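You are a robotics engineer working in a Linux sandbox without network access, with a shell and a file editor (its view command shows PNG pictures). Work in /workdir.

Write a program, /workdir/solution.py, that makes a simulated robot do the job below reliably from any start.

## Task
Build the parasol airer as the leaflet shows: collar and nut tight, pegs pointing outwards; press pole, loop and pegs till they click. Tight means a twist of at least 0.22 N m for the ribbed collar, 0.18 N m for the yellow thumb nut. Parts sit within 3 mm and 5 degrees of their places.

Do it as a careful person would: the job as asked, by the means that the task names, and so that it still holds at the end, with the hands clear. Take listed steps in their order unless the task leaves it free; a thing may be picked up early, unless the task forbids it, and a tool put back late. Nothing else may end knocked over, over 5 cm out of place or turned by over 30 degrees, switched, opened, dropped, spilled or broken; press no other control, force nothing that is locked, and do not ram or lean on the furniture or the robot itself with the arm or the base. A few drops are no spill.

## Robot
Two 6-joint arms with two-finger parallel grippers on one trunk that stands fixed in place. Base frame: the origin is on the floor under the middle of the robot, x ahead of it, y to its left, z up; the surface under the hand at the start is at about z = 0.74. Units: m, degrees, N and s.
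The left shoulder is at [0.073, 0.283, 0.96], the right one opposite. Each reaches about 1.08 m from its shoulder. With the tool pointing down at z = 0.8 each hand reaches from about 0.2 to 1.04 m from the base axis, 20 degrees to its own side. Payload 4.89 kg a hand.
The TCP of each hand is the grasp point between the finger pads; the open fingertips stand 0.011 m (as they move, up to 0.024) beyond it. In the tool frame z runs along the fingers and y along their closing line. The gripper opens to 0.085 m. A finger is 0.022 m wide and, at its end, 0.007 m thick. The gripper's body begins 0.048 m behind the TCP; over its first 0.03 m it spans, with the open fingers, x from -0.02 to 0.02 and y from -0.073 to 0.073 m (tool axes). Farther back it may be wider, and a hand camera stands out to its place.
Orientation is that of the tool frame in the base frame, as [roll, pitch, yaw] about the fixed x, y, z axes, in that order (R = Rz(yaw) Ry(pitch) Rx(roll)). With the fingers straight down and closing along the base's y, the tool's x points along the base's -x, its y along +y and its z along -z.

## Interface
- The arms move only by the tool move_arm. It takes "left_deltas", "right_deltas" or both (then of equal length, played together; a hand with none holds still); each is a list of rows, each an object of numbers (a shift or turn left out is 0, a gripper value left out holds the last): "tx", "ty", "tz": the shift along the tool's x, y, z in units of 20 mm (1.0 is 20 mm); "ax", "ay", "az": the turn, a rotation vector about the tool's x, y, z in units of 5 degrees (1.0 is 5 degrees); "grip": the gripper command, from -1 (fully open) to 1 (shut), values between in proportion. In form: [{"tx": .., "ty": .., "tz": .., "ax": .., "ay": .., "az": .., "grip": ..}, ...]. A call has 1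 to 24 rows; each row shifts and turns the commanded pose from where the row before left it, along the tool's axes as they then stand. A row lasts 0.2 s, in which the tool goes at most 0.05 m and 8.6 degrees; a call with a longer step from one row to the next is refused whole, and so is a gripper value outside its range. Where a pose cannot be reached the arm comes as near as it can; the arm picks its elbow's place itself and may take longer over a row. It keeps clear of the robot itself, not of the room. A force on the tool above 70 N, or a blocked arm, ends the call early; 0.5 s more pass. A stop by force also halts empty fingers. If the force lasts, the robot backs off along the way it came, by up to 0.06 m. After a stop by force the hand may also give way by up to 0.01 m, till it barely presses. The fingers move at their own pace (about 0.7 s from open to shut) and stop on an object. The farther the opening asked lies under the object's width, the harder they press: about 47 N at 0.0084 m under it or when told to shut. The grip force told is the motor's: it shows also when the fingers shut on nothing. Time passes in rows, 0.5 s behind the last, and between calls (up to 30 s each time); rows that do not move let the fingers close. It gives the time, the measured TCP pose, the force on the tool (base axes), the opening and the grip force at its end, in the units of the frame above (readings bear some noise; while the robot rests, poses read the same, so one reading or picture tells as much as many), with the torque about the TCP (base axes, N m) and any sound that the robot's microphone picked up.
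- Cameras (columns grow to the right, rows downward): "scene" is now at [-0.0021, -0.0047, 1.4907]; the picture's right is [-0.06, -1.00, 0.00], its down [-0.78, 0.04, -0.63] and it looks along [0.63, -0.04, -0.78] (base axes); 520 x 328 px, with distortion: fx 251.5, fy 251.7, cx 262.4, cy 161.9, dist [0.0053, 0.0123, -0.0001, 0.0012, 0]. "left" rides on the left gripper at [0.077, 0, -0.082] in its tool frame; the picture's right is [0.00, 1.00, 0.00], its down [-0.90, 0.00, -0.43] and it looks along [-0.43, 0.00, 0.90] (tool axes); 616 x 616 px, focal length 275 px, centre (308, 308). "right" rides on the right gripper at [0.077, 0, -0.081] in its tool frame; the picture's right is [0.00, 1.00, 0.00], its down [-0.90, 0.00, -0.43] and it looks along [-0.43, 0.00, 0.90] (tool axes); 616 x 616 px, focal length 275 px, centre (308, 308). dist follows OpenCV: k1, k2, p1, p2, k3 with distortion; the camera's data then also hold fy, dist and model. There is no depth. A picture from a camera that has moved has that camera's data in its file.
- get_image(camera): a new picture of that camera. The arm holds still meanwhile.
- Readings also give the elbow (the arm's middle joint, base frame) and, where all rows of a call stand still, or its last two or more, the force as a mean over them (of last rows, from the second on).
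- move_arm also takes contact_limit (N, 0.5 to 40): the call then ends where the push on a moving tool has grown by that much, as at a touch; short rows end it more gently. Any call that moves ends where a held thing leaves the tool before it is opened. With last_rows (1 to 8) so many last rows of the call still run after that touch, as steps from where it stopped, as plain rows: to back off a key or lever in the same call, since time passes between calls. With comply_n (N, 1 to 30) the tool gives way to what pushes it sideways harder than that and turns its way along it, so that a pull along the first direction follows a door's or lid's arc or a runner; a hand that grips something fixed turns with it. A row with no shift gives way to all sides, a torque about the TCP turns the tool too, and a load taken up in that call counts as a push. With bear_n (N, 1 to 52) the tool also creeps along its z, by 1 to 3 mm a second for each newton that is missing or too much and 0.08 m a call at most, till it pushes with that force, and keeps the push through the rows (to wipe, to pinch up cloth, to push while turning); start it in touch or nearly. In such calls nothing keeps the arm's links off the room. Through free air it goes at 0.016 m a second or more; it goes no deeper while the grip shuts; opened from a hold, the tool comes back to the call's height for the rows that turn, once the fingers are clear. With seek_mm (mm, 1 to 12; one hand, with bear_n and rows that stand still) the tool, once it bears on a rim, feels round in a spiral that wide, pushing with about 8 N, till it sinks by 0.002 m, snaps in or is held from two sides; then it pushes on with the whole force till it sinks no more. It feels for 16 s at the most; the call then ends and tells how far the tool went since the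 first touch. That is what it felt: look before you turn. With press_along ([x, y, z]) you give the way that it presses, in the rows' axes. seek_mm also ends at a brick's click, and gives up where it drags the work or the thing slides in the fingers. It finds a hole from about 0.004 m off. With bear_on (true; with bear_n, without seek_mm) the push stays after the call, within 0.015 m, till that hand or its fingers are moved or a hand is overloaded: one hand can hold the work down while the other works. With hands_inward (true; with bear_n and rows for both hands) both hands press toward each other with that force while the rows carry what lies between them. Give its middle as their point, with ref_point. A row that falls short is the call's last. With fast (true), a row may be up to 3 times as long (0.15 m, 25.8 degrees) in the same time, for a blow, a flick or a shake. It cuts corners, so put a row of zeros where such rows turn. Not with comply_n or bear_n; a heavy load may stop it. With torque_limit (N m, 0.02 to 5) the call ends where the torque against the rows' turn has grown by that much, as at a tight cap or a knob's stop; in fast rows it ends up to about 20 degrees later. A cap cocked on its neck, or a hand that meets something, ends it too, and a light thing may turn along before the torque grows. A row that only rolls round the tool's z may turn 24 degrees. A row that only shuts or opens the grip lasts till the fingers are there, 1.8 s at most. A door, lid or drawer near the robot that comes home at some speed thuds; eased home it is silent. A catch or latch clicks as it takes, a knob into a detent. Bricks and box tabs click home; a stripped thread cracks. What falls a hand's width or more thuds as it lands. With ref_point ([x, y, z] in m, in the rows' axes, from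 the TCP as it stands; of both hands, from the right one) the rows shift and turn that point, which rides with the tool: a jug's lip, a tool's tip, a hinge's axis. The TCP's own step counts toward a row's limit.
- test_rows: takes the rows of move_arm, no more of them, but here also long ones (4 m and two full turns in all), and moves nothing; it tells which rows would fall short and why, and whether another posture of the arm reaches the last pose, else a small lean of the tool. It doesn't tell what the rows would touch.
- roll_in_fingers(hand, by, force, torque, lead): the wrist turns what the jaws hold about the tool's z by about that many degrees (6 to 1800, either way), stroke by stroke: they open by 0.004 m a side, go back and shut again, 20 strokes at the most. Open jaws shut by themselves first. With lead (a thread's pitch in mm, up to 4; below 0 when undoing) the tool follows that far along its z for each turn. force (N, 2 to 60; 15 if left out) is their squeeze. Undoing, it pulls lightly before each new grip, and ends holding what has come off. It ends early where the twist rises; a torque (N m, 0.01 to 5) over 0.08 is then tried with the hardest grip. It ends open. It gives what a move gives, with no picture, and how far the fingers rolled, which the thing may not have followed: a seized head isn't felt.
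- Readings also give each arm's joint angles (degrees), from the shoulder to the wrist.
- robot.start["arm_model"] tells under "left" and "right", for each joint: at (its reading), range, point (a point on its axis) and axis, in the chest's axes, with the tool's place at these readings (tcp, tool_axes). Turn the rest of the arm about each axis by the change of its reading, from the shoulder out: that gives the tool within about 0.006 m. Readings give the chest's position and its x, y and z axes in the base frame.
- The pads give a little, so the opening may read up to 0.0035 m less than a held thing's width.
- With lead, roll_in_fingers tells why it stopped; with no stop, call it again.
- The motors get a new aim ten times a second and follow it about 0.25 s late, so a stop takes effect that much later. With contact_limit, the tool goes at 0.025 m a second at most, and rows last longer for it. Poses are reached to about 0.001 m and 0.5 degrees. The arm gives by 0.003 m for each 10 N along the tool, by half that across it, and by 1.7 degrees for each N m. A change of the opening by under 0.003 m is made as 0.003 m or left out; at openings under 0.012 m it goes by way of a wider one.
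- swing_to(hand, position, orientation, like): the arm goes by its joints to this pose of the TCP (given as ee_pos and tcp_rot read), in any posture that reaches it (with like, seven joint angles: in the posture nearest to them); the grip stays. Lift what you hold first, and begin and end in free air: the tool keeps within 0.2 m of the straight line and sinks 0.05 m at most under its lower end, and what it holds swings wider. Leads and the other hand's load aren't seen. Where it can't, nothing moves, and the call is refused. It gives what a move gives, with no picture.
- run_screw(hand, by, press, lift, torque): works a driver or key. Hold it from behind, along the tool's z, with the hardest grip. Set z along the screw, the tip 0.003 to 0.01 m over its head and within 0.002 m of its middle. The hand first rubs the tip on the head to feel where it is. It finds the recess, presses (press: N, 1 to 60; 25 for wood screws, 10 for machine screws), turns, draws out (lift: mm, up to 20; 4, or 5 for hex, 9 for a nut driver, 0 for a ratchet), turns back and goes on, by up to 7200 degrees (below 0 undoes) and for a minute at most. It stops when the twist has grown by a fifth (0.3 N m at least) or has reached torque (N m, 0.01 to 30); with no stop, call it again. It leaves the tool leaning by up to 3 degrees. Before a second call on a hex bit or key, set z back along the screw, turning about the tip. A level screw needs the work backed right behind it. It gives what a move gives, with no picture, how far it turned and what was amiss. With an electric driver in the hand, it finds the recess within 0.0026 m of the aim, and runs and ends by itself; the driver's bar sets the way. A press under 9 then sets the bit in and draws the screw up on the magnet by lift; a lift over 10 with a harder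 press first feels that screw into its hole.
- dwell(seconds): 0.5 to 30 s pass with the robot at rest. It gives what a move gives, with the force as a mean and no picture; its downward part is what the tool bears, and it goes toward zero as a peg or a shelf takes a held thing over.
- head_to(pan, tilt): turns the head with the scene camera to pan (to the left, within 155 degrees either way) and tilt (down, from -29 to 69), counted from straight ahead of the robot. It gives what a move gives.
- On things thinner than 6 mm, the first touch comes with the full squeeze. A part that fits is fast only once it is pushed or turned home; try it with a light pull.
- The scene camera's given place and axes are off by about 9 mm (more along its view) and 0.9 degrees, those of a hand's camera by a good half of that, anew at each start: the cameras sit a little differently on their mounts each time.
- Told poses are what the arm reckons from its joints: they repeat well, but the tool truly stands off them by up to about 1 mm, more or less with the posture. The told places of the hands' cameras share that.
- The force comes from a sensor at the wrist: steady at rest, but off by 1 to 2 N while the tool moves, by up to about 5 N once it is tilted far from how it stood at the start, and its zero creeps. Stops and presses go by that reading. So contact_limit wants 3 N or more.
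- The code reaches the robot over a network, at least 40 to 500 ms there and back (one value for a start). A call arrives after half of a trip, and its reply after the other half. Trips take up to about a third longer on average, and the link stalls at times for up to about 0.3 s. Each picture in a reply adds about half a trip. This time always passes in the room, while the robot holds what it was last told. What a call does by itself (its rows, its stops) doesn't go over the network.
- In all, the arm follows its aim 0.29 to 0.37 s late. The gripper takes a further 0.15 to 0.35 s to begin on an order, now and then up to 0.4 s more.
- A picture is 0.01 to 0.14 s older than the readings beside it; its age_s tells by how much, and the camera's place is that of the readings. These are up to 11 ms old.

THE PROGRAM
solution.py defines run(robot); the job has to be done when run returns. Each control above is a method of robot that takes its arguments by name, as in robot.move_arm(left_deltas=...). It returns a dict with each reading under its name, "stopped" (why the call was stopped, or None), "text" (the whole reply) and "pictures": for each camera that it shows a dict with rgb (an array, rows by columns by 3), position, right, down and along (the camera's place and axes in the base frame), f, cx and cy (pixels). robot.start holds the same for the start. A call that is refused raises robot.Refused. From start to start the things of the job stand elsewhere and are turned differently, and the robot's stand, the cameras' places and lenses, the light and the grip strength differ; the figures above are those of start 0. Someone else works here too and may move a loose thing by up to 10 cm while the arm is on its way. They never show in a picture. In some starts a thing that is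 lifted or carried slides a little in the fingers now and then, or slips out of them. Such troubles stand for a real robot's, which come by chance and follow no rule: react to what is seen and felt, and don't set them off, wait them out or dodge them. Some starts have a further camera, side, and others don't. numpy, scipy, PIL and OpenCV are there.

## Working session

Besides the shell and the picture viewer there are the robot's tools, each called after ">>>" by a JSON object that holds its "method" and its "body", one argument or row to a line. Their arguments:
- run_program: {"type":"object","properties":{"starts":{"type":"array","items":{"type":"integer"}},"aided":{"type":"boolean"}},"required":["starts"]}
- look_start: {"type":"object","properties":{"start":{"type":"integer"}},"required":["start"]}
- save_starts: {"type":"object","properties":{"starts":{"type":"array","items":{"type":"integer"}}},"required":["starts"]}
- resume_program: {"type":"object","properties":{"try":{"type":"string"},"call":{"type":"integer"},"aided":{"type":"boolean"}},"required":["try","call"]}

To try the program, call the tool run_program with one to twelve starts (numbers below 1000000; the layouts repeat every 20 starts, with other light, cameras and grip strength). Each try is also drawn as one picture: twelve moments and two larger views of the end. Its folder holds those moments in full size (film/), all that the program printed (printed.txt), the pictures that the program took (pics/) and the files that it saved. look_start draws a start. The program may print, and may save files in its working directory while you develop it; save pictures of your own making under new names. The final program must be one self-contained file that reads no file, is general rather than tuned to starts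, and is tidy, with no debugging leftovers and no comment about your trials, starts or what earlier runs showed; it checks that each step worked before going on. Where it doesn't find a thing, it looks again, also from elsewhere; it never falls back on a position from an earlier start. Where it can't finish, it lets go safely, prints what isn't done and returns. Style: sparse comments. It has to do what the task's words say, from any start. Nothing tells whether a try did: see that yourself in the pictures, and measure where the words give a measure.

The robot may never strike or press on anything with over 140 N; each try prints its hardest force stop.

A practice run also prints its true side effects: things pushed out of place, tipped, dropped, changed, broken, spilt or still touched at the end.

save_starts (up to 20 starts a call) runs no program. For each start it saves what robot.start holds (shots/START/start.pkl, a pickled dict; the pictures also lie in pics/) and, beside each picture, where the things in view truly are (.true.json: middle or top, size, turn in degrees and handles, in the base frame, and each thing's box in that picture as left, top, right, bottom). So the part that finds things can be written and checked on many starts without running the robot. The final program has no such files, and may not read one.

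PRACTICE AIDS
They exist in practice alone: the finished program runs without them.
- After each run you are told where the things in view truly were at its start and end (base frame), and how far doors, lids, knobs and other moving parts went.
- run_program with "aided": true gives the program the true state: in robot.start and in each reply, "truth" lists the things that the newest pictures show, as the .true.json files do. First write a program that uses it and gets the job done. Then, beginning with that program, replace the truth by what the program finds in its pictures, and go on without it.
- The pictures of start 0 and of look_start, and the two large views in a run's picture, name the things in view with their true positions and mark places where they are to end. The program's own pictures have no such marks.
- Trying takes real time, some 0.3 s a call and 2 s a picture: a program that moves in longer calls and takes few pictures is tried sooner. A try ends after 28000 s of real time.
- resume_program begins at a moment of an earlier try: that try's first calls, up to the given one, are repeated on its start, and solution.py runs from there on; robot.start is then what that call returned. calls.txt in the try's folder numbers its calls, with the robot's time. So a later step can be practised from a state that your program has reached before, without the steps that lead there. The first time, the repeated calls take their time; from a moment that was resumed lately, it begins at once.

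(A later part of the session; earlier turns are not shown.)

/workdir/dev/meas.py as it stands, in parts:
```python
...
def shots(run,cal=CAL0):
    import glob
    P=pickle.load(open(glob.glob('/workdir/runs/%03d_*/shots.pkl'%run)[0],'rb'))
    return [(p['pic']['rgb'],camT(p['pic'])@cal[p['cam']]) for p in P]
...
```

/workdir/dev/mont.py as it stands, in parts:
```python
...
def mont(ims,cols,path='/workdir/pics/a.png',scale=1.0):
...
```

```bash
cd /workdir; ls -la dev; wc -l dev/*.py; cat dev/mk.sh; cat dev/m1_geom.py
```

```text
total 80
drwxr-xr-x 2 agent agent 4096 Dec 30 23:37 .
drwxr-xr-x 8 agent agent 4096 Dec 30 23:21 ..
-rw-r--r-- 1 agent agent 1704 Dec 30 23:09 base0.py
-rw-r--r-- 1 agent agent 1504 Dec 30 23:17 e1.py
-rw-r--r-- 1 agent agent 1270 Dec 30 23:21 e2.py
-rw-r--r-- 1 agent agent  930 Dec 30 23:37 e3.py
-rw-r--r-- 1 agent agent 5064 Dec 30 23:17 m1_geom.py
-rw-r--r-- 1 agent agent 7325 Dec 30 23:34 m2_shape.py
-rw-r--r-- 1 agent agent 4358 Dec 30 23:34 m3_parts.py
-rw-r--r-- 1 agent agent 1438 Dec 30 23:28 meas.py
-rwxr-xr-x 1 agent agent  236 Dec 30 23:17 mk.sh
-rw-r--r-- 1 agent agent  491 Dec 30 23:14 mont.py
-rw-r--r-- 1 agent agent 2358 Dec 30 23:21 t_cal.py
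-rw-r--r-- 1 agent agent 6876 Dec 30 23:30 t_dims.py
-rw-r--r-- 1 agent agent  849 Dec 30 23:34 t_x.py
-rw-r--r-- 1 agent agent 3523 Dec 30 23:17 x_simple.py
   37 dev/base0.py
   29 dev/e1.py
   19 dev/e2.py
   20 dev/e3.py
  154 dev/m1_geom.py
  150 dev/m2_shape.py
  107 dev/m3_parts.py
   27 dev/meas.py
   10 dev/mont.py
   48 dev/t_cal.py
  115 dev/t_dims.py
   15 dev/t_x.py
   38 dev/x_simple.py
  769 total
#!/bin/bash
# usage: mk.sh file1 file2 ...  -> solution.py (drops "from m.. import" lines)
cd /workdir/dev
for f in "$@"; do grep -v -E '^from (m[0-9]|x_)[a-z_0-9]* import' $f; done > ../solution.py
python3 -m py_compile ../solution.py
"""Builds the parasol airer: finds each part with the hand cameras, regrips it if need be, fits it and checks it."""
import itertools

import cv2
import numpy as np
from scipy import ndimage
from scipy.spatial import ConvexHull, cKDTree
from scipy.spatial.transform import Rotation

MM = 0.001
X, Y, Z = np.eye(3)


# ---------------------------------------------------------------- poses (4 x 4 matrices)

def unit(v):
    v = np.asarray(v, float)
    return v / np.maximum(np.linalg.norm(v, axis=-1, keepdims=True), 1e-12)


def norm(v):
    return np.linalg.norm(v, axis=-1)


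def frame(R=None, p=(0, 0, 0)):
    T = np.eye(4)
    if R is not None:
        T[:3, :3] = R
    T[:3, 3] = p
    return T


def shift(*p):
    return frame(None, np.ravel(p))


def rotvec(v):
    return cv2.Rodrigues(np.asarray(v, float))[0]


def turn(axis, degrees):
    return frame(rotvec(unit(axis) * np.radians(degrees)))


def inv(T):
    return frame(T[:3, :3].T, -T[:3, :3].T @ T[:3, 3])


def apply(T, P):
    return np.asarray(P) @ T[:3, :3].T + T[:3, 3]


def log_rot(R):
    return Rotation.from_matrix(R[:3, :3]).as_rotvec()


def angle(a, b):
    return np.degrees(np.arccos(np.clip(np.sum(unit(a) * unit(b), -1), -1, 1)))


def apart(A, B):
    return norm(A[:3, 3] - B[:3, 3]), np.degrees(norm(log_rot(A[:3, :3].T @ B[:3, :3])))


def wrap(degrees, period=360):
    return (degrees + period / 2) % period - period / 2


def heading(v):
    return np.degrees(np.arctan2(v[1], v[0]))


def swing(a, b):
    """The shortest rotation that takes direction a to direction b."""
    axis = np.cross(unit(a), unit(b))
    return rotvec(unit(axis) * np.arctan2(norm(axis), unit(a) @ unit(b)))


def axes(z, y, p=(0, 0, 0)):
    z = unit(z)
    x = unit(np.cross(y, z))
    return frame(np.column_stack([x, np.cross(z, x), z]), p)


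def pointing_down(p, yaw=0.0, lean=0.0):
    return shift(p) @ turn(Z, yaw) @ turn(Y, 180 - lean)


def about(T, point):
    return shift(point) @ T @ shift(-np.asarray(point))


# ---------------------------------------------------------------- the arms

class Kinematics:
    """Closed-form posture of one arm, elbow up, from the lengths in the robot's arm model."""

    def __init__(self, model, chest):
        P = np.array(model['point'])
        across = np.array(model['axis'][1])
        flat = P - np.outer(P @ across, across)
        self.shoulder = P[0] + chest
        self.offset = (P[5] - P[0]) @ across
        self.upper, self.fore = norm(flat[3] - flat[1]), norm(flat[4] - flat[3])
        self.wrist = abs((P[6] - P[5]) @ np.array(model['axis'][5]))
        self.hand = abs((np.array(model['tcp']) - P[5]) @ np.array(model['axis'][6]))

    def solve(self, T):
        """Link points, wrist roll, wrist bend and wrist pitch at tool pose T; None if out of reach."""
        z = T[:3, 2]
        w = T[:3, 3] - self.hand * z
        d = w - self.shoulder
        r = np.hypot(d[0], d[1])
        if r < abs(self.offset) + 0.05:
            return None
        h = np.arctan2(d[1], d[0]) - np.arcsin(self.offset / r)
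        ahead, across = np.array([np.cos(h), np.sin(h), 0]), np.array([-np.sin(h), np.cos(h), 0])
        u = unit(np.cross(z, across))
        p5 = w - self.wrist * u
        a, b = (p5 - self.shoulder) @ ahead, p5[2] - self.shoulder[2]
        reach = np.hypot(a, b)
        if not 0.17 < reach < self.upper + self.fore - 0.012:
            return None
        rise = np.arctan2(b, a) + np.arccos((self.upper ** 2 + reach ** 2 - self.fore ** 2) / (2 * self.upper * reach))
        elbow = self.shoulder + self.upper * (np.cos(rise) * ahead + np.sin(rise) * Z)
        roll = np.degrees(np.arctan2(T[:3, 1] @ -u, T[:3, 1] @ np.cross(u, z)))
        return dict(elbow=elbow, p4=p5 - self.offset * across, p5=p5, w=w, roll=roll, bend=angle(z, across),
                    pitch=np.degrees(np.arctan2(u[2], u @ ahead)))

    def reaches(self, T, roll_limit=168):
        q = self.solve(T)
        return q is not None and abs(q['roll']) < roll_limit and 20 < q['bend'] < 160 and abs(q['pitch']) < 115

    def path(self, A, B, step=0.04, degrees=7.5):
        """Poses along the straight line from A to B; the wrist rolls the way that its range allows."""
        tip = log_rot(swing(A[:3, 2], B[:3, 2]))
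        rest = (rotvec(tip) @ A[:3, :3]).T @ B[:3, :3]
        spin = heading(rest[:, 0])
        qa, qb = self.solve(A), self.solve(B)
        if qa and qb:
            spin += 360 * np.round((qa['roll'] - qb['roll'] - spin) / 360)
        n = int(max(1, np.ceil(norm(B[:3, 3] - A[:3, 3]) / step), np.ceil(np.hypot(np.degrees(norm(tip)), spin) / degrees)))
        return [frame(rotvec(tip * s) @ A[:3, :3] @ rotvec(Z * np.radians(spin * s)), A[:3, 3] + s * (B[:3, 3] - A[:3, 3]))
                for s in np.arange(1, n + 1) / n]


def rows_along(T, poses):
    rows = []
    for P in poses:
        D = inv(T) @ P
        rows.append(dict(zip(('tx', 'ty', 'tz', 'ax', 'ay', 'az'),
                             map(float, [*D[:3, 3] / 0.02, *np.degrees(log_rot(D)) / 5]))))
        T = P
    return rows
```

```bash
cd /workdir; cat dev/m2_shape.py; cat dev/m3_parts.py
```

```text
from m1_geom import *


# ---------------------------------------------------------------- shapes

def circle(r, n, phase=0.0):
    a = np.radians(phase) + 2 * np.pi * np.arange(n) / n
    return np.reshape(r, (-1, 1)) * np.column_stack([np.cos(a), np.sin(a)])


def hexagon(across_flats):
    return circle(across_flats / 3 ** 0.5, 6, 30)


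def oblong(x0, x1, y0, y1):
    return np.array([[x0, y0], [x1, y0], [x1, y1], [x0, y1]], float)


def lifted(xy, z):
    return np.column_stack([xy, np.full(len(xy), z)])


class Shape:
    """A union of convex solids, with samples of the edges that a camera sees on it. Built in mm, kept in m."""
    SIDES = 12

    def __init__(self, spacing=2.0):
        self.spacing = spacing
        self.corners, self.planes = [], []
        self.edges, self.rounds, self.skin = [np.zeros((0, 13))], [np.zeros((0, 7))], [np.zeros((0, 6))]

    def outline(self, poly, z, up, T=np.eye(4), hole=False):
        for a, b in zip(poly, np.roll(poly, -1, 0)):
            out = unit([b[1] - a[1], a[0] - b[0], 0]) * (-1 if hole else 1)
            self.edge([*a, z], [*b, z], up * Z, out, T, hole)
        return self

    def edge(self, a, b, n1, n2, T, hole=False):
        a, b = apply(T, [a, b])
        n = max(1, round(norm(b - a) / self.spacing))
        P = a + np.outer((np.arange(n) + 0.5) / n, b - a)
        self.edges.append(np.column_stack([P * MM, np.tile([*unit(b - a), *T[:3, :3] @ n1, *T[:3, :3] @ n2, hole], (n, 1))]))

    def rim(self, r, z, up, T=np.eye(4), hole=False):
        n = max(12, round(6.3 * r / self.spacing))
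        return self.outline(circle(r / np.cos(np.pi / n), n), z, up, T, hole)

    def solid(self, poly, z0, z1, T=np.eye(4)):
        along = unit(np.roll(poly, -1, 0) - poly)
        N = np.vstack([lifted(along @ [[0, -1], [1, 0]], 0), Z, -Z]) @ T[:3, :3].T
        on = apply(T, np.vstack([lifted(poly, z0), [*poly[0], z1], [*poly[0], z0]])) * MM
        planes = np.column_stack([N, -np.sum(N * on, 1)])
        self.planes.append(planes[np.arange(self.SIDES + 2) % len(planes)])
        self.corners.append(apply(T, np.vstack([lifted(poly, z0), lifted(poly, z1)])) * MM)

        def ticks(a, b):
            return np.linspace(a, b, int(np.max(np.abs(b - a)) / self.spacing) + 2)
        for a, b, n in zip(poly, np.roll(poly, -1, 0), N):
            P = np.vstack([lifted(ticks(a, b)[:-1], z) for z in ticks(z0, z1)])
            self.skin.append(np.column_stack([apply(T, P) * MM, np.tile(n, (len(P), 1))]))
        grid = np.stack(np.meshgrid(*map(ticks, poly.min(0), poly.max(0))), -1).reshape(-1, 2)
        for z, n in ((z1, N[-2]), (z0, N[-1])):
            P = apply(T, lifted(grid, z)) * MM
            P = P[(P @ planes[:, :3].T + planes[:, 3]).max(1) < 1e-6]
            self.skin.append(np.column_stack([P, np.tile(n, (len(P), 1))]))
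        return self

    def prism(self, poly, z0, z1, T=np.eye(4)):
        poly = np.array(poly, float)
        poly = poly[ConvexHull(poly).vertices]
        N = lifted(unit(np.roll(poly, -1, 0) - poly) @ [[0, -1], [1, 0]], 0)
        for p, n1, n2 in zip(poly, np.roll(N, 1, 0), N):
            self.edge([*p, z0], [*p, z1], n1, n2, T)
        return self.solid(poly, z0, z1, T).outline(poly, z1, 1, T).outline(poly, z0, -1, T)

    def box(self, x0, x1, y0, y1, z0, z1, T=np.eye(4)):
        return self.prism(oblong(x0, x1, y0, y1), z0, z1, T)

    def flank(self, r, z0, z1, T=np.eye(4)):
        n = max(1, round((z1 - z0) / self.spacing))
        P = apply(T, np.outer(z0 + (z1 - z0) * (np.arange(n) + 0.5) / n, Z))
        self.rounds.append(np.column_stack([P * MM, np.tile([*T[:3, 2], r * MM], (n, 1))]))
        return self

    def rod(self, r, z0, z1, T=np.eye(4)):
        return self.solid(circle(r, self.SIDES), z0, z1, T).flank(r, z0, z1, T).rim(r, z1, 1, T).rim(r, z0, -1, T)

    def wall(self, r0, r1, z0, z1, n=12):
        inner, outer = circle(r0 / np.cos(np.pi / n), n), circle(r1, n)
        for k in range(n):
            self.solid(np.array([inner[k - 1], outer[k - 1], outer[k], inner[k]]), z0, z1)
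        return self.rim(r0, z1, 1, hole=True).rim(r0, z0, -1, hole=True)

    def tube(self, r0, r1, z0, z1, n=12):
        return self.wall(r0, r1, z0, z1, n).flank(r1, z0, z1).rim(r1, z1, 1).rim(r1, z0, -1)

    def done(self):
        self.planes = np.array(self.planes)
        self.centres = np.array([c.mean(0) for c in self.corners])
        self.radii = np.array([norm(c - c.mean(0)).max() for c in self.corners])
        self.edges, self.rounds, self.skin = map(np.vstack, (self.edges, self.rounds, self.skin))
        P, n1, n2 = self.edges[:, :3], self.edges[:, 6:9], self.edges[:, 9:12]
        bare = [self.distance(P + 0.6 * MM * a - 0.3 * MM * b) > 0 for a, b in ((n1, n2), (n2, n1))]
        self.edges = self.edges[np.where(self.edges[:, 12] > 0, bare[0] | bare[1], bare[0] & bare[1]), :12]
        self.skin = self.skin[self.distance(self.skin[:, :3] + 0.5 * MM * self.skin[:, 3:]) > 0]
        self.points = self.skin[:, :3]
        corners = np.vstack(self.corners)
        self.hull = corners[ConvexHull(corners).vertices]
        self.middle = (corners.min(0) + corners.max(0)) / 2
        self.radius = norm(corners - self.middle).max()
        return self

    def distance(self, P):
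        """Signed distance of points from the shape; outside it is never too large."""
        flat = self.planes.reshape(-1, 4).astype(np.float32)
        d = flat[:, :3] @ P.T.astype(np.float32) + flat[:, 3:]
        return d.reshape(*self.planes.shape[:2], -1).max(1).min(0)

    def hides(self, P, eye, shrink=0.4 * MM):
        """Whether the shape lies between each point and the eye (all in the shape's frame)."""
        hidden = np.zeros(len(P), bool)
        if not len(P):
            return hidden
        ray = P - eye
        to = self.centres - eye
        off = np.sum(to ** 2, 1)[:, None] - np.maximum(to @ unit(ray).T, 0) ** 2
        k, i = np.nonzero(off < self.radii[:, None] ** 2)
        planes = self.planes[k]
        start = (self.planes[..., :3] @ eye + self.planes[..., 3] + shrink)[k]
        rate = np.einsum('nsj,nj->ns', planes[..., :3], ray[i])
        t = -start / np.where(np.abs(rate) < 1e-12, 1e-12, rate)
        enter = np.where(rate <= -1e-12, t, 0).max(1)
        leave = np.where(rate > -1e-12, t, 1).min(1)
        hidden[i[enter < np.minimum(leave, 1)]] = True
        return hidden

    def contour(self, eye):
        """Edge points that face the eye, their directions, and the way out of the shape at those on its outline."""
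        P, t, n1, n2 = np.split(self.edges, 4, 1)
        look = unit(eye - P)
        f1, f2 = np.sum(n1 * look, 1), np.sum(n2 * look, 1)
        rim = (f1 > 0) != (f2 > 0)
        keep = rim | ((np.minimum(f1, f2) > 0.15) & (np.sum(n1 * n2, 1) < 0.7))
        c, axis, r = self.rounds[:, :3], self.rounds[:, 3:6], self.rounds[:, 6:]
        to = eye - c - np.sum((eye - c) * axis, 1, keepdims=True) * axis
        s = np.minimum(r / np.maximum(norm(to)[:, None], 1e-9), 1)
        side = np.cross(axis, unit(to)) * np.sqrt(1 - s * s)
        out = np.vstack([unit(to) * s + side, unit(to) * s - side])
        return (np.vstack([P[keep], np.tile(c, (2, 1)) + np.tile(r, (2, 1)) * out]), np.vstack([t[keep], axis, axis]),
                np.vstack([((n1 + n2) * rim[:, None])[keep], out]))
from m2_shape import *


# ---------------------------------------------------------------- the kit (mm; z is up when a part is fitted)

SIDEWAYS = frame(np.column_stack([Y, Z, X]))


def knob(r_hole, r, height, spacing):
    return Shape(spacing).tube(r_hole, r, 0, height).done()


def make_hub():
    s = Shape(1.8).rod(28.7, 0, 21.5).outline(hexagon(16.6), 21.5, 1, hole=True).outline(hexagon(16.6), 0, -1, hole=True)
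    for k in range(6):
        s.outline(oblong(13.8, 24.7, -3.8, 3.8), 21.5, 1, turn(Z, 60 * k), hole=True)
    return s.done()


def make_loop():
    s = Shape(1.5).rod(8.7, 0, 15).rim(4.6, 0, -1, hole=True)
    for k in range(16):
        T = shift(0, 0, 29.5) @ turn(Y, 22.5 * k) @ shift(14.4, 0, 0)
        s.solid(circle(2.9, 8), -3.2, 3.2, T).flank(2.9, -2.4, 2.4, T)
    return s.done()


def make_arm():
    tip = shift(108, 0, 0)
    s = Shape().box(-5, 108, -5, 5, 0, 11.5).rod(7, 0, 11.5, tip).rod(3, 11.5, 21, tip)
    return s.prism([(-5, 0), (5, 0), (5, -15.5), (3.6, -17), (-3.6, -17), (-5, -15.5)], -3.5, 3.5, turn(X, 90)).done()


def make_peg():
    s = Shape().rod(6.8, 0, 12).rim(3.2, 12, 1, hole=True).rim(3.2, 0, -1, hole=True)
    s.box(4, 22.5, -3.9, 3.9, 2.8, 12).box(18.8, 21.2, -1.2, 1.2, -33, 2.8)
    for side in (1, -1):
        for leg in ([(15, -5.8), (12.4, -5.3), (0.5, -42), (7.2, -36)],
                    [(0.5, -42), (7.2, -36), (7.2, -52.4), (2.7, -63), (0.5, -63)]):
            s.prism(np.array(leg) * [side, 1], 13.7, 26.3, SIDEWAYS)
    return s.done()


def make_racks():
    """What is fixed on the board, about the middle of the foot."""
    s = Shape(3)
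    for x in (-30.3, -8.4, 68.4):
        s.box(x, x + 10, 161, 371, 0, 18.8)
    s.box(-105, -93, 145, 383.5, 62, 71.3).box(-105, -93, 145, 153, 0, 62).box(-105, -93, 375.5, 383.5, 0, 62)
    for k in range(6):
        s.rod(2.9, 71.3, 83.3, shift(-99, 169 + 38 * k, 0))
    for y in (-15, 65):
        s.box(-184, -146, y, y + 10, 0, 12)
    s.rod(2.8, 0, 10, shift(-75, -168, 0))
    s.rod(24, 0, 10, shift(-100, -345, 0)).rod(20, 10, 14, shift(-100, -345, 0))
    s.rod(15, 0, 7.5, shift(-168, -250, 0)).rod(3.2, 7.5, 15, shift(-168, -250, 0))
    return s.done()


SHAPES = dict(
    foot=Shape(3).rod(71.2, 0, 18.6).rod(20.2, 18.6, 48).outline(hexagon(16.4), 48, 1, turn(Z, 30), hole=True).done(),
    dish=Shape(3).tube(67.6, 71.2, 0, 18, 24).wall(21.6, 68.5, 0, 2.5).done(),
    gasket=knob(21.6, 28.7, 4, 2),
    collar=knob(21.6, 28.7, 15.2, 2),
    pole=Shape(2.5).prism(hexagon(16), 0, 160).rod(13.2, 130.3, 136.3).rod(3.6, 160, 205.3).done(),
    hub=make_hub(),
    arm=make_arm(),
    disc=Shape().rod(28.5, 0, 8.8).rim(4.5, 8.8, 1, hole=True).rim(4.5, 0, -1, hole=True).done(),
    nut=Shape(1.5).rod(14.3, 0, 14).rim(4, 14, 1, hole=True).rim(4, 0, -1, hole=True).done(),
    loop=make_loop(),
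    peg=make_peg(),
    racks=make_racks(),
)
BOARD = (-203 * MM, 123 * MM, -387.5 * MM, 387.5 * MM)


# ---------------------------------------------------------------- the gripper

OPEN = 0.085
GRIPPERS = {}


def fingertip(gap):
    """How far the fingertips stand beyond the tool point at this opening."""
    return np.sqrt(0.0575 ** 2 - (0.037 - (0.0854 - gap) / 2) ** 2) - 0.033


def gripper(gap):
    key = round(gap / MM)
    if key not in GRIPPERS:
        g, tip = key / 2, fingertip(key * MM) / MM
        crank = np.arcsin(37 / 57.5) - np.arcsin((g - 5.7) / 57.5) - 0.13
        y, z = 30.6 + 31.8 * np.cos(crank), -83 + 31.8 * np.sin(crank)
        s = Shape(5)
        for side in (1, -1):
            for half, poly in ((11, oblong(g, g + 6.6, tip - 37.5, tip)),
                               (9.5, [(g + 6, tip - 5), (g + 11.5, tip - 6), (g + 13.5, tip - 38), (g + 6, tip - 38)]),
                               (16, [(g + 1, tip - 38), (g + 14, tip - 37), (g + 28, tip - 47), (g + 28, tip - 55), (g, tip - 48)]),
                               (20, [(g, tip - 46), (g + 29, tip - 50), (y + 8, z + 3), (y + 5, z - 7), (6, -80)])):
                s.prism(np.array(poly) * [side, 1], -half, half, SIDEWAYS)
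        s.prism([(-18, -48), (18, -48), (41, -80), (41, -104), (-41, -104), (-41, -80)], -20, 20, SIDEWAYS)
        s.rod(41, -170, -100).box(-62, -30, -22, 22, -130, -84)
        GRIPPERS[key] = s.done()
    return GRIPPERS[key]


CAMERA_HOUSING = Shape(6).box(35, 104, -23, 23, -125, -70).done()
```

```bash
cd /workdir; cat dev/x_simple.py; cat dev/e3.py; cat dev/t_cal.py; cat dev/meas.py; cat dev/mont.py
```

```text
import pickle
MOUNT = frame(np.array([[0,-0.9023,-0.4311],[1,0,0],[0,-0.4311,0.9023]]), (0.077,0,-0.0815))
class Bot:
    def __init__(s,robot):
        s.robot=robot; s.r=robot.start; s.P=[]
        s.kin={h:Kinematics(MODEL[h],np.array([0,0,0.96])) for h in ('left','right')}
    def T(s,h):
        return frame(Rotation.from_euler('xyz',s.r[h+'_tcp_rot'],degrees=True).as_matrix(),s.r[h+'_ee_pos'])
    def rows(s,h,rows,**kw):
        for i in range(0,len(rows),24):
            s.r=s.robot.move_arm(**{h+'_deltas':rows[i:i+24]},**kw)
            if s.r['stopped']: break
        return s.r
    def go(s,h,T,gap=None,step=0.04,quiet=False,**kw):
        A=s.T(h); rows=rows_along(A,s.kin[h].path(A,T,step))
        if gap is not None: rows[0]['grip']=float(np.clip(1-2*gap/0.085,-1,1))
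        s.rows(h,rows,**kw)
        B=s.T(h)
        if not quiet: print('go',h,np.round(T[:3,3],4),'err',np.round((B-T)[:3,3]*1000,1),np.round(np.degrees(log_rot(B@inv(T))),2),s.r['stopped'],s.r['t'],'F',s.r[h+'_ft_force'],'gap',s.r[h+'_finger_gap'],s.extra())
        return s.r
    def extra(s):
        return {k:v for k,v in s.r.items() if not k.startswith(('left','right','chest','head')) and k not in('text','t','stopped','pictures','truth')}
    def grip(s,h,gap):
        s.rows(h,[dict(grip=float(np.clip(1-2*gap/0.085,-1,1)))])
        print('grip',h,gap,s.r[h+'_finger_gap'],s.r[h+'_grip_force'],s.r[h+'_ft_force'],s.r['t'],s.extra())
    def view(s,target,dist,yaw=0,lean=0):
        T=pointing_down((0,0,0),yaw,lean); C=T@MOUNT
        return shift(np.array(target)-dist*C[:3,2]-C[:3,3])@T
    def look(s,h,target,dist,yaw=0,lean=0,gap=None,tag=''):
        s.go(h,s.view(target,dist,yaw,lean),gap,quiet=True)
        return s.snap(h,tag)
    def snap(s,h,tag=''):
        r=s.robot.get_image(camera=h)
        s.P.append(dict(cam=h,tag=tag,pic=r['pictures'][h],left=s.T('left'),right=s.T('right'),gaps={k:s.r[k+'_finger_gap'] for k in ('left','right')},truth=r.get('truth')))
        return s.P[-1]
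    def save(s,name='shots.pkl'):
        pickle.dump(s.P,open(name,'wb'))
MODEL={'left': {'at': [-5.18, 0.83, 0.01, 99.65, 100.47, 90.03, -5.16], 'range': [[-170.0, 170.0], [-95.0, 112.0], [0.0, 0.0], [2.0, 164.0], [-66.0, 273.0], [-170.0, 170.0], [-175.0, 175.0]], 'point': [[0.06, 0.42, 0.0], [0.0725, 0.2826, 0.0], [0.0725, 0.2826, 0.0], [0.0667, 0.4136, 0.425], [0.4506, 0.4484, 0.3537], [0.4621, 0.3219, 0.3537], [0.5617, 0.331, 0.2537]], 'axis': [[0.0, 0.0, -1.0], [-0.0903, 0.9959, 0.0], [0.0, 0.0, 0.0], [-0.0903, 0.9959, 0.0], [0.0903, -0.9959, 0.0], [0.9959, 0.0903, 0.0], [0.0001, -0.0005, 1.0]], 'slides': [False, False, False, False, False, False, False], 'tcp': [0.5617, 0.3311, 0.1116], 'tool_axes': [[-1.0, -0.0003, 0.0001], [-0.0003, 1.0, 0.0005], [-0.0001, 0.0005, -1.0]]}, 'right': {'at': [8.83, 22.39, 0.0, 83.64, 106.04, 90.02, 8.84], 'range': [[-170.0, 170.0], [-95.0, 112.0], [0.0, 0.0], [2.0, 164.0], [-66.0, 273.0], [-170.0, 170.0], [-175.0, 175.0]], 'point': [[0.06, -0.42, 0.0], [0.0388, -0.2836, 0.0], [0.0388, -0.2836, 0.0], [0.2189, -0.3882, 0.393], [0.5912, -0.3304, 0.2848], [0.5717, -0.2049, 0.2848], [0.6705, -0.1896, 0.1848]], 'axis': [[0.0, 0.0, 1.0], [-0.1535, 0.9882, 0.0], [0.0, 0.0, 0.0], [-0.1535, 0.9882, 0.0], [0.1535, -0.9882, 0.0], [-0.9882, -0.1535, -0.0003], [0.0003, -0.0003, -1.0]], 'slides': [False, False, False, False, False, False, False], 'tcp': [0.6706, -0.1896, 0.0428], 'tool_axes': [[-1.0, 0.0003, -0.0003], [0.0003, 1.0, -0.0003], [0.0003, -0.0003, -1.0]]}}
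def run(robot):
    b=Bot(robot)
    g=[t for t in robot.start['truth'] if t['name']=='dish gasket'][0]['centre']
    O=np.array([g[0]+.1,g[1]+.345,.749])
    c={'right':O+[-.03,-.22,0],'left':O+[-.03,.24,0]}
    for yaw,obl,d in ((0,3,0.33),(-75,28,0.32),(-145,26,0.32),(0,30,0.32),(75,28,0.32),(145,26,0.32)):
        rows={}
        goal={}
        for h in c:
            T=pointing_down((0,0,0),yaw,obl-25.5+12); C=T@MOUNT
            goal[h]=shift(c[h]+d*apply(turn(Z,yaw)@turn(Y,-obl),Z)-C[:3,3])@T
        n=max(len(b.kin[h].path(b.T(h),goal[h],0.1,20)) for h in c)
        for h in c:
            fine=b.kin[h].path(b.T(h),goal[h],0.001,0.2)
            s=np.r_[np.arange(1,n+1)/n*0.97,1,1]
            rows[h+'_deltas']=rows_along(b.T(h),[fine[max(0,int(round(k*len(fine)))-1)] for k in s])
        t=b.r['t']; b.r=robot.move_arm(fast=True,**rows)
        for h in c: b.snap(h,'cal')
    b.P[0]['origin']=O
    b.save()
import pickle,sys,time
from m1_geom import *
from scipy.optimize import least_squares
np.set_printoptions(precision=3,suppress=True,linewidth=150)
def camT(c): 
    R=np.array([c['right'],c['down'],c['along']]).T
    u,s,vt=np.linalg.svd(R)
    return frame(u@vt,c['position'])
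def matches(pics):
    sift=cv2.SIFT_create(3000,contrastThreshold=0.02)
    F=[]
    for c in pics:
        g=cv2.cvtColor(c['rgb'],cv2.COLOR_RGB2GRAY)
        k,d=sift.detectAndCompute(g,None)
        uv=np.array([q.pt for q in k])
        F.append((uv,d))
    M=[]
    for i,j in itertools.combinations(range(len(pics)),2):
        m=cv2.BFMatcher().knnMatch(F[i][1],F[j][1],k=2)
        m=[a for a,b in m if a.distance<0.75*b.distance]
        M.append((i,j,F[i][0][[a.queryIdx for a in m]],F[j][0][[a.trainIdx for a in m]]))
    return M
def resid(x,Cs,M,f0=274.8,off=0.0):
    D=frame(rotvec(x[:3]),x[3:6]); f=f0*(1+x[6])
    out=[];pts=[]
    for i,j,a,b in M:
        A,B=Cs[i]@D,Cs[j]@D
        ra=unit(np.c_[(a+off-308)/f,np.ones(len(a))])@A[:3,:3].T
        rb=unit(np.c_[(b+off-308)/f,np.ones(len(b))])@B[:3,:3].T
        t=B[:3,3]-A[:3,3]
        e=(np.cross(ra,rb)@t)/np.sqrt(norm(np.cross(ra,t))**2+norm(np.cross(rb,t))**2)
        out.append(e*f)
        c=np.sum(ra*rb,1); s=(ra@t-c*(rb@t))/np.maximum(1-c*c,1e-9)
        pts.append(A[:3,3]+ra*s[:,None])
    return np.concatenate(out),np.concatenate(pts)
if __name__=='__main__':
  P=pickle.load(open(sys.argv[1],'rb'))
  for h in ('right','left'):
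    Q=[p for p in P if p['tag']=='cal' and p['cam']==h]
    pics=[p['pic'] for p in Q]; Cs=[camT(c) for c in pics]
    t=time.time();M=matches(pics);print('match',time.time()-t,[len(m[2]) for m in M])
    print('mount',np.array([(inv(p[h])@C)[:3,3]*1000 for p,C in zip(Q,Cs)]).mean(0),np.array([(inv(p[h])@C)[:3,3]*1000 for p,C in zip(Q,Cs)]).std(0))
    for usef in (0,1):
      x=np.zeros(7)
      for thr in (15,4,1.5,1.2):
        r,pts=resid(x,Cs,M); ok=(abs(r)<thr)&(pts[:,2]<1.05)&(pts[:,2]>-0.1)&np.concatenate([norm(m[2]-m[3])>5 for m in M])
        s=least_squares(lambda x:np.r_[resid(x,Cs,M,off=0.25)[0][ok],x[6]*(0 if usef else 1e5)],x,loss='soft_l1',f_scale=thr/3,x_scale=0.01);x=s.x
      print(h,'rot',np.degrees(x[:3]),'t',x[3:6]*1000,'f',x[6]*100,'n',ok.sum(),'rms',np.sqrt(np.mean(s.fun**2)), 'z',np.median(pts[ok&(abs(pts[:,2]-.745)<.02),2]))
import pickle
from m1_geom import *
from mont import mont
from t_cal import camT
CAL0={'right':frame(rotvec(np.radians([.042,.107,-.312])),np.array([-1.273,-4.348,6.219])*MM),'left':frame(rotvec(np.radians([.395,-.017,.283])),np.array([2.286,-1.412,3.378])*MM)}
def proj(C,P):
    q=apply(inv(C),P); return q[...,:2]/q[...,2:]*274.8+307.5
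def ortho(rgb,C,T,w,h,s=8,grid=10):
    """plane z=0 of frame T, x right, y up, w x h mm, s px/mm"""
    u,v=np.meshgrid((np.arange(w*s)+.5)/s-w/2,h/2-(np.arange(h*s)+.5)/s)
    uv=proj(C,apply(T,np.stack([u,v,0*u],-1)*MM)).astype(np.float32)
    im=cv2.remap(rgb,uv[...,0],uv[...,1],cv2.INTER_CUBIC)
    if grid:
        for k in range(-int(w/2//grid),int(w/2//grid)+1):
            x=int((k*grid+w/2)*s); cv2.putText(im,str(k*grid),(x+2,12),0,0.4,(0,255,0))
            for l in range(-int(h/2//grid),int(h/2//grid)+1):
                y=int((h/2-l*grid)*s); cv2.drawMarker(im,(x,y),(0,255,0),0,7)
                if k==0: cv2.putText(im,str(l*grid),(2,y),0,0.4,(0,255,0))
    return im
def close0():
    P=pickle.load(open('/workdir/runs/004_start0/close.pkl','rb'))
    return [(p[2]['rgb'],camT(p[2])@CAL0[p[0]]) for p in P]
def shots(run,cal=CAL0):
    import glob
    P=pickle.load(open(glob.glob('/workdir/runs/%03d_*/shots.pkl'%run)[0],'rb'))
    return [(p['pic']['rgb'],camT(p['pic'])@cal[p['cam']]) for p in P]
def top(x,y,z): return frame(np.array([[0,1,0],[-1,0,0],[0,0,1.]]),(x,y,z))
from PIL import Image
import numpy as np
def mont(ims,cols,path='/workdir/pics/a.png',scale=1.0):
    ims=[Image.fromarray(i) if isinstance(i,np.ndarray) else i for i in ims]
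    w=int(max(i.size[0] for i in ims)*scale);h=int(max(i.size[1] for i in ims)*scale)
    rows=(len(ims)+cols-1)//cols
    W=Image.new('RGB',(w*cols,h*rows))
    for k,i in enumerate(ims):
        W.paste(i.resize((int(i.size[0]*scale),int(i.size[1]*scale)),Image.BICUBIC),((k%cols)*w,(k//cols)*h))
    W.save(path)
```

```bash
cd /workdir; ls start0/pics pics runs shots/0; cat dev/t_dims.py | head -70
```

```text
pics:
a.png
all_scene.png
b.png

runs:
002_start1
003_start0
004_start0
005_start0
006_start0
007_start1
007_start2
007_start3
007_start8
008_start10
008_start11
008_start12
008_start13
008_start14
008_start15
008_start16
008_start4
008_start5
008_start6
008_start7
008_start9

shots/0:
pics
start.pkl

start0/pics:
000_left.json
000_left.png
000_right.json
000_right.png
000_scene.json
000_scene.png
import sys,time
from m2_shape import *
from meas import *
from scipy.optimize import least_squares
np.set_printoptions(precision=2,suppress=True,linewidth=170)
F=274.8
def measure(img,C,shape,T,reach,occ=()):
    eye=apply(inv(T),C[:3,3])
    P,t,out=shape.contour(eye)
    vis=~shape.hides(P,eye)
    W=apply(T,P)
    for s,To in occ: vis&=~s.hides(apply(inv(To),W),apply(inv(To),C[:3,3]))
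    uv=proj(C,W); d=unit(proj(C,apply(T,P+t*1e-4))-uv); n=d@[[0,1],[-1,0]]
    vis&=(uv>8).all(1)&(uv<608).all(1)&(apply(inv(C),W)[:,2]>0.03)
    # fingers
    vis&=~((uv[:,1]>365)&((uv[:,0]<215)|(uv[:,0]>385)))&(uv[:,1]<490)
    P,uv,n,d=P[vis],uv[vis],n[vis],d[vis]
    if not len(P): return P,uv,n,uv[:,0]
    s=np.arange(-reach-1,reach+1.01,0.5)
    prof=0
    for o in (-1,0,1):
        q=(uv[:,None]+n[:,None]*s[:,None]+d[:,None]*o).astype(np.float32)
        prof=prof+cv2.remap(img,q[...,0],q[...,1],cv2.INTER_LINEAR)/3
    g=norm(prof[:,2:]-prof[:,:-2]); s=s[1:-1]
    pk=(g[:,1:-1]>=g[:,2:])&(g[:,1:-1]>g[:,:-2])
    sc=np.sqrt(g[:,1:-1])*pk*np.exp(-0.5*(s[1:-1]/reach*1.5)**2)
    k=sc.argmax(1)+1;i=np.arange(len(k))
    a,b,c=g[i,k-1],g[i,k],g[i,k+1]
    off=s[k]+0.25*np.clip((a-c)/np.minimum(a-2*b+c,-1e-6),-1,1)
    ok=(sc.max(1)>0)&(b>14)
    return P[ok],(uv+n*off[:,None])[ok],n[ok],b[ok]
def fitdims(build,dims,Ts,views,free=None,upright=True,draw=None,occ=(),reaches=(5,4,3,2,2,1.5,1.5)):
    """numerical joint fit: nearest-sample point-to-line"""
    keys=[k for k in dims if free is None or k in free]
    imgs=[(v[0].astype(np.float32),v[1]) for v in views]
    d0=np.array([dims[k] for k in keys],float); dv=d0.copy(); Ts=[T.copy() for T in Ts]
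    mk=lambda dv:build(**{**dims,**dict(zip(keys,dv))})
    for reach in reaches:
        sh=mk(dv); var=[mk(dv+0.05*e) for e in np.eye(len(keys))]
        J=[];r=[]
        for o,T in enumerate(Ts):
            for img,C in imgs:
                P,uv,n,g=measure(img,C,sh,T,reach,list(occ)+[(sh,U) for U in Ts if U is not T])
                if len(P)<5: continue
                W=apply(T,P); e=np.sum((uv-proj(C,W))*n,1)
                G=np.stack([np.sum((proj(C,W+1e-5*a)-proj(C,W))*n,1)/1e-5 for a in np.eye(3)],1)
                j=np.zeros((len(P),len(keys)+6*len(Ts)))
                eye=apply(inv(T),C[:3,3])
                for k,v in enumerate(var):
                    Q,t,_=v.contour(eye); dist,ix=cKDTree(Q).query(P)
                    dq=Q[ix]-P; dq-=t[ix]*np.sum(dq*t[ix],1,keepdims=True); dq[norm(dq)>0.12*MM]=0
                    j[:,k]=np.sum(G*(dq@T[:3,:3].T),1)/0.05
                b=len(keys)+6*o
                j[:,b:b+3]=np.cross(W-T[:3,3],G)*np.pi/180; j[:,b+3:b+6]=G*MM
                w=np.sqrt(np.minimum(g/60,1)/(1+(e/(0.3*reach))**2))
                J.append(j*w[:,None]);r.append(e*w)
        J=np.vstack(J);r=np.concatenate(r)
        reg=np.r_[np.full(len(keys),1.0),np.tile([1e4 if upright else .3]*2+[.3]+[.1]*3,len(Ts))]
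        x=np.linalg.solve(J.T@J+np.diag(reg),J.T@r-reg*np.r_[dv-d0,np.zeros(6*len(Ts))])
        dv=dv+x[:len(keys)]
        for o in range(len(Ts)):
            b=len(keys)+6*o; Ts[o]=frame(rotvec(np.radians(x[b:b+3]))@Ts[o][:3,:3],Ts[o][:3,3]+x[b+3:b+6]*MM)
    print(build.__name__,{k:round(float(v),2) for k,v in zip(keys,dv)},'rms',np.sqrt(np.mean(r**2)).round(2),len(r))
    for T in Ts: print('   at',T[:3,3]*1000,Rotation.from_matrix(T[:3,:3]).as_euler('xyz',degrees=True))
    sh=mk(dv)
    if draw is not None:
        for k in draw: OUT.append(overlay(*views[k],[(sh,T) for T in Ts]))
    return sh,Ts
OUT=[]
def overlay(rgb,C,items,size=440,pad=6):
```

View /workdir/start0/pics/000_scene.png

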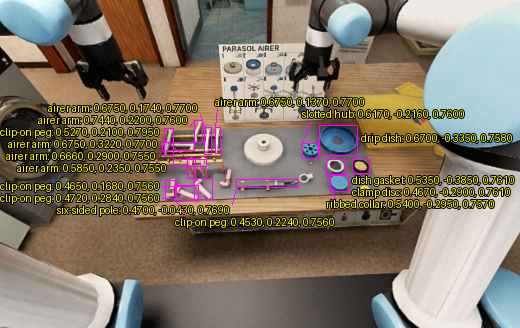

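```bash
cd /workdir/dev; cat > t_x.py <<'E'
import pickle,glob,sys
from mont import *
ims=[]
for s in (1,2,4):
    P=pickle.load(open(glob.glob('/workdir/runs/00[78]_start%d/shots.pkl'%s)[0],'rb'))
    ims+= [P[1]['pic']['rgb'][::-1,::-1],P[0]['pic']['rgb'][::-1,::-1]]
mont([np.ascontiguousarray(i) for i in ims[0::2]+ims[1::2]],3)
E
python3 t_x.py
```

```text
(no output)
```

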